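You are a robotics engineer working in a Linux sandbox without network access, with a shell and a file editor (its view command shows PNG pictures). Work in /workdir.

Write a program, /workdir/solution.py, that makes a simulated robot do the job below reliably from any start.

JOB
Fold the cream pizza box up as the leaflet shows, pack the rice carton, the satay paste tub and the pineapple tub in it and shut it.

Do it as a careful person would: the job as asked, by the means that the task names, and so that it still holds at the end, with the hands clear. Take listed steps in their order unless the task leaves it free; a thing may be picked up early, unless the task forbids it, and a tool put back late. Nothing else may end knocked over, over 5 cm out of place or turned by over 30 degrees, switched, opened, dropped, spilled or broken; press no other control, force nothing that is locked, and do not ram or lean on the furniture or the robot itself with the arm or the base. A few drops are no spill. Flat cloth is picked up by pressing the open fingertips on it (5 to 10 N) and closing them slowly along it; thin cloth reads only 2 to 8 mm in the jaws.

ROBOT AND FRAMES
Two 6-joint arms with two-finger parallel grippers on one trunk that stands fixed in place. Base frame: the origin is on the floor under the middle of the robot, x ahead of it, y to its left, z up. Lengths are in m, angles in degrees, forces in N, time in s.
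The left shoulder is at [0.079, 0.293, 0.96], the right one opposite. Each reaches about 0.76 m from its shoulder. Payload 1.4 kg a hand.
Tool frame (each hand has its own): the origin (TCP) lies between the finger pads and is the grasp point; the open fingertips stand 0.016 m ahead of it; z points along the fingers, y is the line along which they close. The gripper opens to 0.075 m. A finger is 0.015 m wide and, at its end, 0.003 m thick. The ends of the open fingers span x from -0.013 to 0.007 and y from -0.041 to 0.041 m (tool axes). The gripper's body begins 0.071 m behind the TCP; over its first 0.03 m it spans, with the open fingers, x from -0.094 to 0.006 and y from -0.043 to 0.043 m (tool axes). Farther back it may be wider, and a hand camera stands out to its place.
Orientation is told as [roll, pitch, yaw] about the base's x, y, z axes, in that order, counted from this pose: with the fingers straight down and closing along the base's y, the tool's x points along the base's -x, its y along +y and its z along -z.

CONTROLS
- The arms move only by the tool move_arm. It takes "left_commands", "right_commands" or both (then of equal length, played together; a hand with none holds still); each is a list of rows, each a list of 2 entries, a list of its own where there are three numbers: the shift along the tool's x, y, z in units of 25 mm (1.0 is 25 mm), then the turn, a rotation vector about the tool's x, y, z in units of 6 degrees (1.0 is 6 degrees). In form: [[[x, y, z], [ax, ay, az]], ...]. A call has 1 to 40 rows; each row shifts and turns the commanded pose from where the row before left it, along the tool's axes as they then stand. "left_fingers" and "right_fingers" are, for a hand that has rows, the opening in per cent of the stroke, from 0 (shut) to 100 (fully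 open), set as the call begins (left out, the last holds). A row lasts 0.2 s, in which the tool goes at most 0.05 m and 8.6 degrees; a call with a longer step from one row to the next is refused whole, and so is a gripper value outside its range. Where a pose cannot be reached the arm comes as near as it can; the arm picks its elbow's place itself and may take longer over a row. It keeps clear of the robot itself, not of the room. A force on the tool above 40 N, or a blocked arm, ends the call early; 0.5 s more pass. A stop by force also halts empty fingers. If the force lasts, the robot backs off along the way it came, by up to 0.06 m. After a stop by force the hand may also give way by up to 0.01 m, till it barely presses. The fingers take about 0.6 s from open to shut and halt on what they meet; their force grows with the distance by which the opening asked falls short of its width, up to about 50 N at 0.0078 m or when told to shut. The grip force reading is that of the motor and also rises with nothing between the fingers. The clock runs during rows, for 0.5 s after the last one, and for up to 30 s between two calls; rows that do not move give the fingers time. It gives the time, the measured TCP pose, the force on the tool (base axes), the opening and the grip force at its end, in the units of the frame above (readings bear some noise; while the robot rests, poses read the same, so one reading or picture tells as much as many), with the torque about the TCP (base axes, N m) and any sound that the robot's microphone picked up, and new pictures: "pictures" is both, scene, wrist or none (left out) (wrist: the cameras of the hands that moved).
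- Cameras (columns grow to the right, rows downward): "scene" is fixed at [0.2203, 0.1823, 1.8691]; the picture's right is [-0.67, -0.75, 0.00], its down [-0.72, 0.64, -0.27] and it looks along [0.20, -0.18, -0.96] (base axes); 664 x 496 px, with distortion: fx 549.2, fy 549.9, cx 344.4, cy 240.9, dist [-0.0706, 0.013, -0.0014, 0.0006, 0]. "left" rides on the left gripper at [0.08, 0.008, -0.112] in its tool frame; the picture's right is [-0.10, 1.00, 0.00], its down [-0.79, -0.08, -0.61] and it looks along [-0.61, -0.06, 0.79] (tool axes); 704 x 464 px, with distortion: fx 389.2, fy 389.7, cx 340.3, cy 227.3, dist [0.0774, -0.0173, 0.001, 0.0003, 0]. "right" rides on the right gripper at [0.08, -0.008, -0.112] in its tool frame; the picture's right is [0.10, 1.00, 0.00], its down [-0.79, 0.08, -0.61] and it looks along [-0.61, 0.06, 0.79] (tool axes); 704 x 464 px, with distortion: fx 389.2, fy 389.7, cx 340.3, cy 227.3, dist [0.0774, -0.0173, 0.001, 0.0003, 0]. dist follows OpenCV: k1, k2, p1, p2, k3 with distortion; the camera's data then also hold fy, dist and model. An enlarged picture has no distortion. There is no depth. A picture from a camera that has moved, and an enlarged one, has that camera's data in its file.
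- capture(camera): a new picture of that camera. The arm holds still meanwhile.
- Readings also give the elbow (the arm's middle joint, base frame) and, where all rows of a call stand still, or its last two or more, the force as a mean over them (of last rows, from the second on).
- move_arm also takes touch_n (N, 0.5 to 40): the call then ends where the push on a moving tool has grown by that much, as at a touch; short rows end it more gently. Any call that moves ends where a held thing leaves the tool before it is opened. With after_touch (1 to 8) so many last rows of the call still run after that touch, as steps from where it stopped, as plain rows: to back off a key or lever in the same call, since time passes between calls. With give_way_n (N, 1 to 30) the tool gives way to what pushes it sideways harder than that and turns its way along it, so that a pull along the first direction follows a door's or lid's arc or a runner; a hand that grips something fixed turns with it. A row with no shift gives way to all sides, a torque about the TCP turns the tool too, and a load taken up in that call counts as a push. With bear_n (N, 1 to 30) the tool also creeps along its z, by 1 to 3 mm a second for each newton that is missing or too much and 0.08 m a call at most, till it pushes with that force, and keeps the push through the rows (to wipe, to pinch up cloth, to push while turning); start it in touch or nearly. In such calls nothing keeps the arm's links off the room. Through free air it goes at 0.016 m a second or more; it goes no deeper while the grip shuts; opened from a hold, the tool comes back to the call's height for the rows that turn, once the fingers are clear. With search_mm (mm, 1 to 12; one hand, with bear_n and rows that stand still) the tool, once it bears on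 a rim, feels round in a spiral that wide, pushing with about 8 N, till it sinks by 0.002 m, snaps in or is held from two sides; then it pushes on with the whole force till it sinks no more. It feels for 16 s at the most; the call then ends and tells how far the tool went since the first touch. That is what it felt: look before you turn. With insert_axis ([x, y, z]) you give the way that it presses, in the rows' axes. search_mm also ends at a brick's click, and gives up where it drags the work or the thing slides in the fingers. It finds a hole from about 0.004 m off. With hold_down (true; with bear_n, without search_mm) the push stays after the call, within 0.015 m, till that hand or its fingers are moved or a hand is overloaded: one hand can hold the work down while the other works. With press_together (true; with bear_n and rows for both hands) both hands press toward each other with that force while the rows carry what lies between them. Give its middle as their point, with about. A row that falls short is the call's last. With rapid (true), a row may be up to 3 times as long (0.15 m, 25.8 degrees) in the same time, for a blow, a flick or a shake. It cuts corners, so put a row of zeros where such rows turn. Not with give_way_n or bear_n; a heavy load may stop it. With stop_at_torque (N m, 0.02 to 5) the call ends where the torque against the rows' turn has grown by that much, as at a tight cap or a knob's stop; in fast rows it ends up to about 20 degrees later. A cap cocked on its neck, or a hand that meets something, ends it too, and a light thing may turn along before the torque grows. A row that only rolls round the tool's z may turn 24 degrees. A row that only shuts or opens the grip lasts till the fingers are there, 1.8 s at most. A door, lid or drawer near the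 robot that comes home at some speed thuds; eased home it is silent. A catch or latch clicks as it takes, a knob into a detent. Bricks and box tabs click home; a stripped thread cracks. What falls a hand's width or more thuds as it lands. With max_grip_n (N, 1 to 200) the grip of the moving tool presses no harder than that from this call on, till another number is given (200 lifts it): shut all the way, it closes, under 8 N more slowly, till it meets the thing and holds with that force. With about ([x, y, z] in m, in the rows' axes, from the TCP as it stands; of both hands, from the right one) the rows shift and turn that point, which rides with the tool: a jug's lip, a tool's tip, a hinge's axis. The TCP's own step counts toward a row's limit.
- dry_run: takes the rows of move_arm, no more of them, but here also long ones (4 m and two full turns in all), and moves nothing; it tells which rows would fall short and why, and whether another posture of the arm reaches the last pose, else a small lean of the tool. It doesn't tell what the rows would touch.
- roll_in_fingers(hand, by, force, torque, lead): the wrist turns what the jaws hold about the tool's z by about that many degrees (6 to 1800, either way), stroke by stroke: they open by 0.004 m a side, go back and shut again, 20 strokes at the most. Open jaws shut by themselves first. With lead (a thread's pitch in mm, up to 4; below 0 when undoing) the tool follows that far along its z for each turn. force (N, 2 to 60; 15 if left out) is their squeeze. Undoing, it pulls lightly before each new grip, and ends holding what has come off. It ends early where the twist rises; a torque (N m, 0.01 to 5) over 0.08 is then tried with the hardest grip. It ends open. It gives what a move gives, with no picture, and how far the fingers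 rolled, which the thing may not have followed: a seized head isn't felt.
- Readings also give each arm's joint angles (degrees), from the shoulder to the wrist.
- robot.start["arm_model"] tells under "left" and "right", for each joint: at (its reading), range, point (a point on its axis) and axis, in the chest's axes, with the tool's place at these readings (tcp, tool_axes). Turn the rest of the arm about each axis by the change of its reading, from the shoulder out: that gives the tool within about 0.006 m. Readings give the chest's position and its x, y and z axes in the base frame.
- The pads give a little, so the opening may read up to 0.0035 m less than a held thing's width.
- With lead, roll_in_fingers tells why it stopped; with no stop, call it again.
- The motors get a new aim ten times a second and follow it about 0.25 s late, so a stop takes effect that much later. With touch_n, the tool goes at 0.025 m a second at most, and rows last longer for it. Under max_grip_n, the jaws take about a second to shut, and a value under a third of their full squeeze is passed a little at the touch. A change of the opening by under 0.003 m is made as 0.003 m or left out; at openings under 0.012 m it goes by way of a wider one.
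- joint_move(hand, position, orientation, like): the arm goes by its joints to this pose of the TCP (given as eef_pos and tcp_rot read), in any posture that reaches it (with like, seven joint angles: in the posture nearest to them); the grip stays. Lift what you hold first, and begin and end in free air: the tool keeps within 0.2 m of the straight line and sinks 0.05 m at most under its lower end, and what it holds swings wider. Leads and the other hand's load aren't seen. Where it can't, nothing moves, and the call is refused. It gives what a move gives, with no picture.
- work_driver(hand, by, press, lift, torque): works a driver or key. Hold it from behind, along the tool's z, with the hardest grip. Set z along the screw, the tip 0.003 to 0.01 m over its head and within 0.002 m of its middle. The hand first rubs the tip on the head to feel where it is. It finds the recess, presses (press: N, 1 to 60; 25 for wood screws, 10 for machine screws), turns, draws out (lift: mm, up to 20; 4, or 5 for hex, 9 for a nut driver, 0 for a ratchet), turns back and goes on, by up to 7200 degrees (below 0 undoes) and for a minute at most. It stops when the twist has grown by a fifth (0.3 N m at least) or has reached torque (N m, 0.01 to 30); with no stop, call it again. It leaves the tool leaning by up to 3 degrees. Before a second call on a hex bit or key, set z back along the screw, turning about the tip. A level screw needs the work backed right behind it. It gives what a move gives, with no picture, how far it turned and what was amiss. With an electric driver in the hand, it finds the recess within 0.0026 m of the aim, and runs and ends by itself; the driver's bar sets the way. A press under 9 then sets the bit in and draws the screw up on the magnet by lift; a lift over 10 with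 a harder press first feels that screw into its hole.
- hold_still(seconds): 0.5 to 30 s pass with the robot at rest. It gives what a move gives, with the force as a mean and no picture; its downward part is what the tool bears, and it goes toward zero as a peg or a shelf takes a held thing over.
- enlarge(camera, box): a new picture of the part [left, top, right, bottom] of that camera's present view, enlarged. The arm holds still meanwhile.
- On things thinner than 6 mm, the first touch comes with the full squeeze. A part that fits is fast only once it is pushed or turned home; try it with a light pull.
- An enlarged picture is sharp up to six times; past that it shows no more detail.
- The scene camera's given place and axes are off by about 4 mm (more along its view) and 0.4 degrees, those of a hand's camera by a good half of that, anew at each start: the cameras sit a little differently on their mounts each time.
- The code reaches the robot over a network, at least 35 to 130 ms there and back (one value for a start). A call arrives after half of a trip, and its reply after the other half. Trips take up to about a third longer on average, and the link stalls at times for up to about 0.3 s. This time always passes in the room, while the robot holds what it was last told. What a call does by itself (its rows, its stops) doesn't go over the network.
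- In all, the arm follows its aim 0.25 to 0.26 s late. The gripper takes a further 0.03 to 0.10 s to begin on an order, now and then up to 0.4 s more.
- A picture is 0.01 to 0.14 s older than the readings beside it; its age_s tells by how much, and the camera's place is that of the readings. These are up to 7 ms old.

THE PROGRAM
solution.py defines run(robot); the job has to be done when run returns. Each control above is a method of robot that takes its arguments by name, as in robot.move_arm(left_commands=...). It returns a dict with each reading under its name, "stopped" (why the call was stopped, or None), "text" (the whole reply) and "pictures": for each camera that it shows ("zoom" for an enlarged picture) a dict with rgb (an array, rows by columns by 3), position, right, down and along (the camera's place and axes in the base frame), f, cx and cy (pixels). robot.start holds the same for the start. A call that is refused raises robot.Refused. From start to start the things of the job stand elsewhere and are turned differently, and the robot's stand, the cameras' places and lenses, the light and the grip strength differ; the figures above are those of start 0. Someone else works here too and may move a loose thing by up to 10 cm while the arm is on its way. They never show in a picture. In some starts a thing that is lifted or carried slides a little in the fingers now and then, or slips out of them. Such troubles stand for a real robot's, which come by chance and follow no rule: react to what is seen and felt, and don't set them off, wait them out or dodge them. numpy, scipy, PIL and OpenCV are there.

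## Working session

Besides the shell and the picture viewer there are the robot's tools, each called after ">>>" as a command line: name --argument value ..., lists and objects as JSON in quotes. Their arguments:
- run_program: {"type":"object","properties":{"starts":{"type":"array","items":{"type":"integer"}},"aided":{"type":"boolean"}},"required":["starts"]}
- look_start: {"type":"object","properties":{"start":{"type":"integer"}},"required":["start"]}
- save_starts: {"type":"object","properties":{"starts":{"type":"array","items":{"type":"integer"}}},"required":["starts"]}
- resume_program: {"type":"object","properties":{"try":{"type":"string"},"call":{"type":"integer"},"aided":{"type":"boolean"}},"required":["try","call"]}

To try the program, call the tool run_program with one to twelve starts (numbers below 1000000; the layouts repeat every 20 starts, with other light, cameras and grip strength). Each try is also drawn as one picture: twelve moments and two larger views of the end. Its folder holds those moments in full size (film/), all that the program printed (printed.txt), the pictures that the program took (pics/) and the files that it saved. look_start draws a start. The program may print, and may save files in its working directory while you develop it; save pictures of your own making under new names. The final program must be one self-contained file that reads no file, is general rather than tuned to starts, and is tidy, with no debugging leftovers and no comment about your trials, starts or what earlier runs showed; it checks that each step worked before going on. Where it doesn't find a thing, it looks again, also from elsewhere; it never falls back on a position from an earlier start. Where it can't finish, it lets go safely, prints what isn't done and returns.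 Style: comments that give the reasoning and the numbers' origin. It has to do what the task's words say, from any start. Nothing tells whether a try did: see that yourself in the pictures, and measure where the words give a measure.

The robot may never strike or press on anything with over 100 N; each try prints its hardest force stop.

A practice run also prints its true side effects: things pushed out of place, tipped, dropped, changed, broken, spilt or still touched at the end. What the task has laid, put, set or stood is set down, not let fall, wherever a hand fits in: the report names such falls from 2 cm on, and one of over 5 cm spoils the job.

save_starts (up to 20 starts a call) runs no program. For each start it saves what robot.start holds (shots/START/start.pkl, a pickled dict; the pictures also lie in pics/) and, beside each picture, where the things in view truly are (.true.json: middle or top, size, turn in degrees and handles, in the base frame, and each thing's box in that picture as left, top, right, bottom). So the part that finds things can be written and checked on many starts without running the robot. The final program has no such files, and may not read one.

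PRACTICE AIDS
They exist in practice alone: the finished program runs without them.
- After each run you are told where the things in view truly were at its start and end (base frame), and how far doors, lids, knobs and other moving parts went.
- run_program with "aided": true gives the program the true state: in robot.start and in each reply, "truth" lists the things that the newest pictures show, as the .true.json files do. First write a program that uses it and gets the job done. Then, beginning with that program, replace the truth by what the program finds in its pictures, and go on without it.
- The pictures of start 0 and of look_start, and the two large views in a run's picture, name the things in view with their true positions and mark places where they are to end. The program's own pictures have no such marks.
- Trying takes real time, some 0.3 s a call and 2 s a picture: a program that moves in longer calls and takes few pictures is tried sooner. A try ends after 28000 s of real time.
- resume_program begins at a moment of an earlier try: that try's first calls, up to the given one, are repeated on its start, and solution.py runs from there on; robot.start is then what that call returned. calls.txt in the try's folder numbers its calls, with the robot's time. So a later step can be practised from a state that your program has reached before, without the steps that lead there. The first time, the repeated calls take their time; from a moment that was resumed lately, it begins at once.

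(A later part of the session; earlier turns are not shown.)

```bash
cd /workdir; ls -la src dev; wc -l src/*.py; cat dev/V.py
```

```text
dev:
total 268
drwxr-xr-x  2 agent agent  4096 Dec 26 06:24 .
drwxr-xr-x 10 agent agent  4096 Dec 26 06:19 ..
-rw-r--r--  1 agent agent   170 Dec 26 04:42 L.py
-rw-r--r--  1 agent agent   526 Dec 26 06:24 V.py
-rw-r--r--  1 agent agent  3844 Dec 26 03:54 arm.py
-rwxr-xr-x  1 agent agent   675 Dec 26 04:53 at
-rw-r--r--  1 agent agent  5414 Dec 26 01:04 base.py
-rwxr-xr-x  1 agent agent    88 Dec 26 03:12 call
-rw-r--r--  1 agent agent  1358 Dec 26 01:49 caps.pkl
-rw-r--r--  1 agent agent   757 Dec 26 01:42 caps.py
-rw-r--r--  1 agent agent  4016 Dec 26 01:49 chk.py
-rw-r--r--  1 agent agent   344 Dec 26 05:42 cmd.py
-rw-r--r--  1 agent agent   391 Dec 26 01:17 dump.py
-rw-r--r--  1 agent agent   795 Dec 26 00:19 e1.py
-rw-r--r--  1 agent agent   978 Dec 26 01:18 e10.py
-rw-r--r--  1 agent agent  1241 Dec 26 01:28 e11.py
-rw-r--r--  1 agent agent  1112 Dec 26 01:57 e12.py
-rw-r--r--  1 agent agent  2064 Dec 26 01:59 e13.py
-rw-r--r--  1 agent agent  1628 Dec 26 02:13 e14.py
-rw-r--r--  1 agent agent   689 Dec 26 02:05 e15.py
-rw-r--r--  1 agent agent  1631 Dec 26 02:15 e16.py
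-rw-r--r--  1 agent agent  2407 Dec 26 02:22 e17.py
-rw-r--r--  1 agent agent  2312 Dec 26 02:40 e18.py
-rw-r--r--  1 agent agent   104 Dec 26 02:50 e19.py
-rw-r--r--  1 agent agent  1314 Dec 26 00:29 e2.py
-rw-r--r--  1 agent agent   235 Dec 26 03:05 e20.py
-rw-r--r--  1 agent agent   222 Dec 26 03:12 e21.py
-rw-r--r--  1 agent agent   197 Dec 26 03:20 e22.py
-rw-r--r--  1 agent agent   249 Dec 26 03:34 e23.py
-rw-r--r--  1 agent agent   229 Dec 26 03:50 e24.py
-rw-r--r--  1 agent agent   205 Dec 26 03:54 e25.py
-rw-r--r--  1 agent agent   546 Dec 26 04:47 e26.py
-rw-r--r--  1 agent agent   263 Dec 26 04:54 e27.py
-rw-r--r--  1 agent agent   695 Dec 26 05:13 e28.py
-rw-r--r--  1 agent agent   547 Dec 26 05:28 e29.py
-rw-r--r--  1 agent agent  2296 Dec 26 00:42 e3.py
-rw-r--r--  1 agent agent  1102 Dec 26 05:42 e30.py
-rw-r--r--  1 agent agent   128 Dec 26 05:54 e31.py
-rw-r--r--  1 agent agent  1206 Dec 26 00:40 e4.py
-rw-r--r--  1 agent agent  1557 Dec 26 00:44 e5.py
-rw-r--r--  1 agent agent  1237 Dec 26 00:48 e6.py
-rw-r--r--  1 agent agent  1281 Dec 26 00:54 e7.py
-rw-r--r--  1 agent agent  1902 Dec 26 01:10 e8.py
-rw-r--r--  1 agent agent  1334 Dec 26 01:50 e9.py
-rw-r--r--  1 agent agent  6867 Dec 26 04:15 exe.py
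-rw-r--r--  1 agent agent  2415 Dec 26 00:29 kin.py
-rw-r--r--  1 agent agent  1641 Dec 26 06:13 lay.py
-rwxr-xr-x  1 agent agent   166 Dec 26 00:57 lg
-rw-r--r--  1 agent agent 14513 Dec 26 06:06 lidp.py
-rwxr-xr-x  1 agent agent   202 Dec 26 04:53 mk
-rw-r--r--  1 agent agent  3300 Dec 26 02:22 model.py
-rw-r--r--  1 agent agent   776 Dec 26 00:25 mont.py
-rw-r--r--  1 agent agent 12281 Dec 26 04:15 plan.py
-rw-r--r--  1 agent agent  3593 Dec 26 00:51 pnp.py
-rw-r--r--  1 agent agent  1088 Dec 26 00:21 rect.py
-rw-r--r--  1 agent agent  1243 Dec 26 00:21 rect2.py
-rw-r--r--  1 agent agent  2885 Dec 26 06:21 s1.py
-rw-r--r--  1 agent agent   752 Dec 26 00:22 top.py
-rw-r--r--  1 agent agent  6420 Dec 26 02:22 vk.py

src:
total 156
drwxr-xr-x  2 agent agent  4096 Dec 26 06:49 .
drwxr-xr-x 10 agent agent  4096 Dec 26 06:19 ..
-rw-r--r--  1 agent agent 12547 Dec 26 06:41 a_base.py
-rw-r--r--  1 agent agent  6791 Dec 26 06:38 b_box.py
-rw-r--r--  1 agent agent  8405 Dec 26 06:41 c_arm.py
-rw-r--r--  1 agent agent 12291 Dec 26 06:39 d_cam.py
-rw-r--r--  1 agent agent  4149 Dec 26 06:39 e_cal.py
-rw-r--r--  1 agent agent  9462 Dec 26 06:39 f_room.py
-rw-r--r--  1 agent agent  4273 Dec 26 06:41 g_route.py
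-rw-r--r--  1 agent agent  7896 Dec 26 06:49 h_bench.py
-rw-r--r--  1 agent agent  2189 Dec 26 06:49 h_bench2.py
-rw-r--r--  1 agent agent  7712 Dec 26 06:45 i_ways.py
-rw-r--r--  1 agent agent 12610 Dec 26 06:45 j_tray.py
-rw-r--r--  1 agent agent  6074 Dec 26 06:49 k_place.py
-rw-r--r--  1 agent agent 11571 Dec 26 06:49 l_lid.py
-rw-r--r--  1 agent agent  7981 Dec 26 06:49 m_pack.py
-rw-r--r--  1 agent agent  3701 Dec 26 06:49 n_run.py
   291 src/a_base.py
   147 src/b_box.py
   181 src/c_arm.py
   203 src/d_cam.py
    83 src/e_cal.py
   168 src/f_room.py
    81 src/g_route.py
   139 src/h_bench.py
    52 src/h_bench2.py
   154 src/i_ways.py
   202 src/j_tray.py
   123 src/k_place.py
   249 src/l_lid.py
   170 src/m_pack.py
    99 src/n_run.py
  2342 total
import pickle,glob,time,sys,os
os.environ['OMP_NUM_THREADS']='1'
for _f in sorted(glob.glob('/workdir/src/[a-y]_*.py')): exec(compile(open(_f).read(),_f,'exec'))
np.set_printoptions(precision=3,suppress=True,linewidth=220)
def mont(ims,cols,w,name='/workdir/v/g.png'):
    ims=[cv2.resize(i,(w,int(w*ims[0].shape[0]/ims[0].shape[1])),interpolation=cv2.INTER_AREA) for i in ims]
    while len(ims)%cols: ims.append(ims[0]*0)
    cv2.imwrite(name,np.vstack([np.hstack(ims[k:k+cols]) for k in range(0,len(ims),cols)])[...,::-1])
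```

```bash
cd /workdir; cat src/a_base.py src/b_box.py
```

```text
"""Folds the pizza box, packs the rice kit in it and shuts it.

The order is the leaflet's: sides, ears, front wall, inner wall, back wall and lid, wings and flap; then the three
things go in and the lid comes down. Folded card springs back, so each crease is bent well past its angle while
the other hand holds the box. Before each step the box is measured with the cameras, and the step is repeated
if the pictures afterwards show that it fell short.

Units: the base frame is in m; places on the box (its "flat" and "box" frames) are in mm; angles are in degrees.
"""
import re
from contextlib import contextmanager

import cv2
import numpy as np
from scipy.optimize import least_squares
from scipy.sparse.csgraph import dijkstra
from scipy.spatial import ConvexHull, cKDTree
from scipy.spatial.transform import Rotation

A = np.array
X, Y, UP = np.eye(3)
TABLE = 0.74                # height of the table top, m


class Setback(Exception):
    """A step did not go as meant; it may be tried again after a new look."""


class LostHold(Setback):
    """What the fingers held has left them."""


class NoWay(Setback):
    """The arms cannot do a step where the box now lies."""


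class GiveUp(Exception):
    """The job cannot be finished."""


# ---------------------------------------------------------------------------------------------------- geometry

def sind(a):
    return np.sin(np.radians(a))


def cosd(a):
    return np.cos(np.radians(a))


def dot(a, b):
    return (a * b).sum(-1)


def col(a):
    return np.asarray(a)[..., None]


def norm(v):
    return np.linalg.norm(v, axis=-1)


def unit(v):
    return v / col(norm(v))


def apply(R, v):
    return (R @ col(v))[..., 0]


def heading(a):
    """Level unit vector at this angle from x."""
    return np.stack([cosd(a), sind(a), 0 * sind(a)], -1)


def turn(axis, angle=1.0):
    """Rotation matrices about unit axes (or by rotation vectors, in degrees)."""
    v = np.asarray(axis, float) * col(angle)
    return Rotation.from_rotvec(v.reshape(-1, 3), degrees=True).as_matrix().reshape(v.shape + (3,))


def turned(R, Q):
    """Rotation vector from R to Q, in R's axes."""
    return Rotation.from_matrix(R.T @ Q).as_rotvec(degrees=True)


def axes(z, x):
    """Tool axes with the fingers along z and the camera's side toward x."""
    z = unit(z)
    x = unit(x - z * col(dot(x, z)))
    return np.stack([x, np.cross(z + 0 * x, x), z + 0 * x], -1)


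def grid(*values):
    """All combinations of the values, one array for each."""
    return [g.ravel().astype(float) for g in np.meshgrid(*values, indexing='ij')]


def steps(a, b, most):
    """From a to b in equal steps no longer than most."""
    return np.linspace(a, b, int(abs(b - a) / most) + 2)


def thinned(points, cell):
    return points[np.unique((points / cell).round().astype(int), axis=0, return_index=True)[1]]


def segment_gap(a0, a1, b0, b1):
    """Least distance between the segments a0-a1 and b0-b1."""
    u, v, r = a1 - a0, b1 - b0, a0 - b0
    uu, vv, uv, ur, vr = dot(u, u) + 1e-12, dot(v, v) + 1e-12, dot(u, v), dot(u, r), dot(v, r)
    s = np.clip((uv * vr - ur * vv) / (uu * vv - uv * uv + 1e-14), 0, 1)
    t = np.clip((uv * s + vr) / vv, 0, 1)
    s = np.clip((uv * t - ur) / uu, 0, 1)
    return norm(r + u * col(s) - v * col(t))


class Frame:
    """Where the box lies: origin under the middle of its base, x across, y toward the lid.

    With a tilt it stands on the foot of its front wall, the back raised; x and y still name the untilted place.
    """

    def __init__(self, x, y, yaw, tilt=0.0):
        self.place = A([x, y, yaw, tilt], float)
        level = turn(UP, yaw)
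        self.R = level @ turn(X, tilt)
        self.origin = A([x, y, TABLE]) + (level - self.R) @ A([0, -0.088, 0])
        self.ex, self.ey, self.ez = self.R.T

    def at(self, *mm):
        """Base frame point(s) for box coordinates: at(x, y, z) or at(array)."""
        return self.origin + A(mm if len(mm) > 1 else mm[0], float) @ self.R.T / 1000

    def local(self, p):
        return (p - self.origin) @ self.R * 1000

    def moved(self, dx=0.0, dy=0.0, dyaw=0.0):
        return Frame(*(self.place + [dx, dy, dyaw, 0]))


# -------------------------------------------------------------------------------------------------- kinematics
# Closed-form model of the arms, with the lengths that robot.start["arm_model"] gives. It is needed to weigh
# thousands of hand postures at once, and to turn a wanted force into a command.

SIDE = {'left': 1, 'right': -1}
UPPER_ARM, FOREARM, WRIST, HAND, HAND_OFFSET, ELBOW_KINK = 0.264, 0.2522, 0.074, 0.1665, 0.0437, 13.76
Q_MIN, Q_MAX = A([-148, -88, 2, -88, 2, -118]), A([173, 118, 175, 88, 178, 118])    # 2 degrees inside the ranges
STIFFNESS = A([80, 80, 80, 10, 10, 10.])    # N m/rad by which each joint pulls toward its command
DOWN = np.diag([-1., 1, -1])                # the tool's axes at roll, pitch and yaw 0
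TIP = A([0, 0, 0.016])                      # the shut fingertips in the tool frame


def shoulder(side):
    return A([0.06, 0.3 * side, 0.96])


def ik(side, p, R):
    """Joint angles for tool poses, and the margin to the nearest limit (degrees; 2.5 mm of reach count as one)."""
    x, z = R[..., 0], R[..., 2]
    w = p - HAND_OFFSET * x - HAND * z - shoulder(side)
    swing = np.degrees(np.arctan2(w[..., 1], w[..., 0]))
    out = heading(swing)
    bend = np.degrees(np.arcsin(np.clip(dot(z, np.cross(UP, out)), -1, 1)))
    pitch = np.degrees(np.arctan2(dot(z, out), -z[..., 2]))
    ahead = col(cosd(pitch)) * out + col(sind(pitch)) * UP
    far, high = dot(w, out) - WRIST * sind(pitch) - 0.02, w[..., 2] + WRIST * cosd(pitch)
    spare = UPPER_ARM + FOREARM - np.hypot(far, high)
    span = UPPER_ARM + FOREARM - np.maximum(spare, 1e-6)
    opening = np.arccos(np.clip((UPPER_ARM ** 2 + span ** 2 - FOREARM ** 2) / (2 * UPPER_ARM * span), -1, 1))
    upper = 90 - np.degrees(np.arctan2(high, far) + opening)
    fore = np.degrees(np.arctan2(far - UPPER_ARM * sind(upper), high - UPPER_ARM * cosd(upper))) % 360 + ELBOW_KINK
    roll = np.degrees(np.arctan2(dot(np.cross(ahead, x), z), -dot(ahead, x)))
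    q = np.stack([-side * swing, upper, fore - upper, 180 - pitch - fore, 90 + side * bend, side * roll], -1)
    return q, np.minimum(np.minimum(q - Q_MIN, Q_MAX - q).min(-1), spare * 400)


class Posture:
    """The links of an arm at joint angles q (any number of them): tool pose p, R, Jacobian J and link frames."""

    def __init__(self, side, q):
        out = heading(-side * q[..., 0])
        across = np.cross(UP, out)
        upper, fore, wrist = (col(sind(a)) * out + col(cosd(a)) * UP for a in
                              (q[..., 1], q[..., 1] + q[..., 2] - ELBOW_KINK, q[..., 1:4].sum(-1)))
        j2 = shoulder(side) + 0.02 * out
        j3 = j2 + UPPER_ARM * upper
        j4 = j3 + FOREARM * fore
        j5 = j4 + WRIST * wrist
        ahead = np.cross(wrist, across)
        z = col(sind(q[..., 4])) * wrist - side * col(cosd(q[..., 4])) * across
        x = -col(cosd(q[..., 5])) * ahead + side * col(sind(q[..., 5])) * np.cross(z, ahead)
        self.p, self.R = j5 + HAND_OFFSET * x + HAND * z, axes(z, x)
        joints = ((-side * UP, shoulder(side)), (across, j2), (across, j3), (across, j4), (side * ahead, j5),
                  (-side * z, j5))
        self.J = np.stack([np.concatenate([np.cross(a, self.p - o), a + 0 * z], -1) for a, o in joints], -1)
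        self.links = [(j4, fore, np.cross(across, fore)), (j5, wrist, -ahead), (j5, z, -ahead), (self.p, z, x),
                      (j3, upper, across)]

    def torques(self, force, tip):
        """Joint torques with which the tool point tip pushes with this force."""
        force = force + 0 * self.p
        wrench = np.concatenate([force, np.cross(apply(self.R, tip), force)], -1)
        return apply(np.swapaxes(self.J, -1, -2), wrench)

    def pull(self, force, tip):
        """How far the joints' commands must lie beyond this posture for that push."""
        return np.degrees(self.torques(force, tip) / STIFFNESS)

    def capsules(self, gap):
        """End points of the capsules that stand for the arm, shape (..., capsule, 2, 3)."""
        origins = np.stack([o for o, _, _ in self.links], -2)[..., CAPSULE_LINK, :]
        frames = np.stack([axes(z, x) for _, z, x in self.links], -3)[..., CAPSULE_LINK, :, :]
        ends = CAPSULE_ENDS + (CAPSULE_JAW * gap / 2)[:, None, None] * Y
        return (ends @ np.swapaxes(frames, -1, -2) + origins[..., None, :]).astype(np.float32)


def _capsules():
    """Link, jaw, two ends and radius (mm), measured in pictures of the arm and with dry_run."""
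    rows = [(4, 0, (0, 0, -264), (0, 0, 0), 38), (0, 0, (-35, -35, -250), (-15, 7, -35), 35),
            (0, 0, (0, -9, 9), (-5, 11, 7), 39), (1, 0, (-5, 21, -54), (-15, -9, -24), 28),
            (1, 0, (-72, 0, -1), (8, 0, -2), 33), (2, 0, (0, 0, 0), (0, 0, 60), 30),
            (3, 0, (-44, -44, -96), (-44, 44, -96), 3), (3, 0, (-21, 0, -134), (79, 0, -118), 6),
            (3, 0, (86, 0, -110), (97, 0, -124), 12), (3, 0, (-91, -46, -83), (-91, 46, -83), 3),
            (3, 0, (-4, -45, -77), (-4, 45, -77), 3)]
    for s in (-1, 1):
        rows += [(3, 0, (-91, 46 * s, -83), (-4, 45 * s, -77), 3), (3, s, (8, 2 * s, 18), (-3, 16 * s, -48), 2),
                 (3, s, (-3, 4 * s, 14), (-88, 11 * s, -48), 2), (3, s, (13, 29 * s, -43), (-96, 24 * s, -53), 2),
                 (3, s, (0, 3 * s, 14), (-96, 24 * s, -53), 2), (3, s, (5, 3 * s, 14), (10, 27 * s, -45), 2)]
    link, jaw, a, b, radius = (A(c) for c in zip(*rows))
    return link, jaw, np.stack([a, b], 1) / 1000, radius / 1000


CAPSULE_LINK, CAPSULE_JAW, CAPSULE_ENDS, CAPSULE_RADIUS = _capsules()
OUTER = CAPSULE_LINK % 4 > 0                # wrist and hand: the parts that come near the table and the trunk


_COUNTS = (norm(np.diff(CAPSULE_ENDS, axis=1)[:, 0]) / np.maximum(CAPSULE_RADIUS, 0.03)).astype(int) + 2
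BEAD_CAPSULE, BEAD_SHARE = np.repeat(np.arange(len(_COUNTS)), _COUNTS), np.hstack([np.linspace(0, 1, n) for n in _COUNTS])
BEAD_RADIUS = CAPSULE_RADIUS[BEAD_CAPSULE]


def beads(capsules):
    """The capsules as rows of balls, for distances to things of any shape."""
    a, b = capsules[..., BEAD_CAPSULE, 0, :], capsules[..., BEAD_CAPSULE, 1, :]
    return a + (b - a) * col(BEAD_SHARE)


def arms_gap(a, b):
    """Least distance between two arms, given as capsules."""
    d = segment_gap(a[..., :, None, 0, :], a[..., :, None, 1, :], b[..., None, :, 0, :], b[..., None, :, 1, :])
    return (d - CAPSULE_RADIUS[:, None] - CAPSULE_RADIUS).min((-1, -2))


def trunk_gap(capsules):
    """Distance of wrist and hand from the trunk's plate and the arms' feet, where move_arm would stop them."""
    x, y, z = np.moveaxis(capsules[..., OUTER, :, :], -1, 0)
    plate = np.hypot(np.maximum(x - 0.163, 0), np.maximum(z - 0.865, 0))
    foot = np.hypot(np.maximum(np.hypot(x - 0.06, abs(y) - 0.3) - 0.125, 0), np.maximum(z - 1.0, 0))
    return (np.minimum(plate, foot) - col(CAPSULE_RADIUS[OUTER])).min((-1, -2))


def block(x, y, z):
    return np.stack(grid(x, y, z), -1)


# The hand as convex pieces (tool frame, mm). A finger is a wedge that widens away from the camera's side.
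FINGER = A([(6, 0, 16), (-6, 0, 16), (6, 3, 16), (-6, 3, 16), (7, 0, -52), (7, 25, -52), (-94, 0, -35),
            (-94, 0, -52), (-94, 20, -35), (-94, 25, -52)], float)
PALM = [block((-94, 6), (-43, 43), (-55, -101)), block((-76, -12), (-32, 32), (-101, -200)),
        block((68, 102), (-22, 22), (-100, -138)), block((-20, 70), (-9, 9), (-114, -142))]
FINGER_FACES, *PALM_FACES = (np.unique(ConvexHull(v / 1000).equations.round(6), axis=0).astype(np.float32)
                             for v in [FINGER] + PALM)
HAND_CORNERS = np.vstack([block((-94,), (-24, 24), (-36,)), block((7,), (-26, 26), (-48,)),
                          block((-94, 6), (-43, 43), (-60,)), block((100,), (-21, 21), (-105, -135))]) / 1000


def hand_gap(p, R, gap, points, tip=None, spare=0.0):
    """Least distance from the hand, at each pose, to the points; those within spare of tip may touch a finger."""
    v = ((points - p[..., None, :]) @ R).astype(np.float32)

    def outside(faces, v):
        return (v @ faces[:, :3].T + faces[:, 3]).max(-1)

    mirrored = v.copy()
    mirrored[..., 1] = abs(v[..., 1]) - gap / 2
    finger = outside(FINGER_FACES, mirrored)
    if spare:
        finger = np.where(norm(v - tip[..., None, :]) < spare, 1, finger)
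    return np.min([finger] + [outside(faces, v) for faces in PALM_FACES], 0).min(-1, initial=1)


# ----------------------------------------------------------------------------------------------------- the box
# The blank's die line, measured in enlarged pictures (mm, flat frame). "-" is the side at x < 0.

CARD = 3.0                  # thickness, mm
WALL = 45.0                 # from a wall's crease to its top, mm


class Panel:
    """One flat piece of the blank: it turns about axis through pivot, and folds up for angles above 0."""

    def __init__(self, parent, pivot, axis, outline):
        self.parent, self.pivot, self.axis, self.outline = parent, A([*pivot, CARD / 2]), axis, A(outline, float)
        along = unit(np.roll(self.outline, -1, 0) - self.outline)
        self.normals = np.c_[along[:, 1], -along[:, 0]]
        self.offsets = dot(self.normals, self.outline)
        low, high = self.outline.min(0), self.outline.max(0)
        inner = np.stack(grid(*(np.arange(a + 3.5, b, 8) for a, b in zip(low, high))), -1)
        self.inner = inner[self.depth(inner) > 0]
        rim = [np.linspace(a, b, int(norm(b - a) / 4) + 1, endpoint=False)
               for a, b in zip(self.outline, np.roll(self.outline, -1, 0))]
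        points = np.vstack([self.inner] + rim)
        self.points = np.c_[points, np.full(len(points), CARD / 2)]

    def depth(self, flat):
        """How far these points lie inside the outline (below 0: outside)."""
        return (self.offsets - flat[..., :2] @ self.normals.T).min(-1)


def _panels():
    def mirrored(half):
        return half + [(-x, y) for x, y in half[::-1]]

    panels = {
        'base': Panel(None, (0, 0), X, mirrored([(81.5, -86.5), (81.5, 86.5)])),
        'front': Panel('base', (0, -86.5), -X, mirrored([(83, -131.5), (83, -92), (81.5, -86.5)])),
        'top': Panel('front', (0, -131.5), -X, mirrored([(78.7, -138.5), (78.7, -131.5)])),
        'inner': Panel('top', (0, -138.5), -X, mirrored([(75.8, -181.5), (78.7, -138.5)])),
        'back': Panel('base', (0, 86.5), X, mirrored([(81.5, 86.5), (81.5, 131.5)])),
        'lid': Panel('back', (0, 131.5), X, mirrored([(77.5, 131.5), (77.5, 294.6)])),
        'flap': Panel('lid', (0, 294.6), X, mirrored([(72, 294.6), (60.5, 331)]))}
    for s, mark in ((-1, '-'), (1, '+')):
        def sided(points):
            return [(s * x, y) for x, y in points][::s]

        panels['side' + mark] = Panel('base', (s * 81.5, 0), -s * Y, sided(
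            [(81.5, -83.5), (126.3, -83.5), (126.3, 83.5), (81.5, 83.5)]))
        panels['front ear' + mark] = Panel('side' + mark, (0, -83.3), -X, sided(
            [(84.5, -142), (115, -142), (124.7, -122), (124.7, -83.5), (84.5, -83.5)]))
        panels['back ear' + mark] = Panel('side' + mark, (0, 83.3), X, sided(
            [(84.5, 83.5), (124.7, 83.5), (124.7, 115.5), (115, 135.3), (84.5, 135.3)]))
        panels['wing' + mark] = Panel('lid', (s * 77, 0), -s * Y, sided(
            [(77, 138), (84.5, 139.3), (92, 144.3), (99, 152.5), (106.5, 164.3), (113.7, 178.7), (113.7, 273),
             (77, 286.7)]))
    return panels


PANELS = _panels()
CREASES = list(PANELS)[1:]
MARK = {-1: '-', 1: '+'}


def family(name):
    """A panel and all that hang on it."""
    return [name] + [n for child, panel in PANELS.items() if panel.parent == name for n in family(child)]


def apart_from(*names):
    return [n for n in PANELS if not any(n in family(name) for name in names)]


class Box:
    """The box at one moment: its frame and the angle of each crease."""

    def __init__(self, frame, angles=None):
        self.frame, self.angles, self._placed = frame, {**dict.fromkeys(CREASES, 0.0), **(angles or {})}, {}

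    def __getitem__(self, crease):
        return self.angles[crease]

    def bent(self, angles):
        return Box(self.frame, {**self.angles, **angles})

    def put(self, frame):
        return Box(frame, self.angles)

    def placed(self, name):
        """Axes and origin of the flat frame as it rides on this panel. Angles may be arrays: many boxes at once."""
        if name not in self._placed:
            panel = PANELS[name]
            if panel.parent:
                R, o = self.placed(panel.parent)
                Q = turn(panel.axis, self.angles[name])
                self._placed[name] = R @ Q, o + apply(R, panel.pivot - Q @ panel.pivot) / 1000
            else:
                self._placed[name] = self.frame.R, self.frame.origin
        return self._placed[name]

    def along(self, name, direction):
        return apply(self.placed(name)[0], np.asarray(direction, float))

    def at(self, name, flat):
        """Where a point of a panel is; flat z runs from 0 on the outer face to CARD on the inner one."""
        return self.placed(name)[1] + self.along(name, flat) / 1000

    def cloud(self, names=PANELS):
        return np.vstack([self.at(n, PANELS[n].points) for n in names])

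    def raised(self, names=PANELS):
        """The points that stand higher than flat card: what a hand could run into."""
        points = self.cloud(names)
        return thinned(points[points[:, 2] > TABLE + 0.005], 0.005)

    def solids(self):
        return [self.at(n, np.c_[p.outline, np.full(len(p.outline), CARD / 2)]) for n, p in PANELS.items()]

    def hides(self, eye, points, names=PANELS):
        """Whether one of these panels lies between the eye and each point; card within 2 mm of a point is its own."""
        hidden = np.zeros(points.shape[:-1], bool)
        for name in names:
            R, o = self.placed(name)
            a, b = (eye - o) @ R * 1000 - UP * CARD / 2, (points - o) @ R * 1000 - UP * CARD / 2
            behind = (a[..., 2] * b[..., 2] < 0) & (abs(b[..., 2]) > 2)
            a, b = np.broadcast_to(a, b.shape)[behind], b[behind]
            hidden[behind] |= PANELS[name].depth(a + (b - a) * col(a[:, 2] / (a[:, 2] - b[:, 2]))) > -1
        return hidden


def _edges():
    """For each panel, points 4 mm apart on its cut edges and on its own crease, the direction from each into the
    panel, and which of them are on the crease. Slits, and the inner wall's two tabs, are left out."""
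    edges = {}
    for name in CREASES:
        panel, rows = PANELS[name], []
        for a, b, n in zip(panel.outline, np.roll(panel.outline, -1, 0), panel.normals):
            count = int(norm(b - a) / 4)
            for p in a + (b - a) * col((np.arange(count) + 0.5) / max(count, 1)):
                crease = norm(np.cross(A([*p, CARD / 2]) - panel.pivot, panel.axis)) < 0.6
                slit = any(other.depth(p + n * d) > 0 for other in PANELS.values() for d in (1, 2.5, 4))
                if crease or not (slit or (p[1] < -181 and 25 < abs(p[0]) < 65)):
                    rows.append((*p, CARD / 2, *-n, 0, crease))
        edges[name] = A(rows)[:, :3], A(rows)[:, 3:6], A(rows)[:, 6] > 0
    return edges


EDGES = _edges()
```

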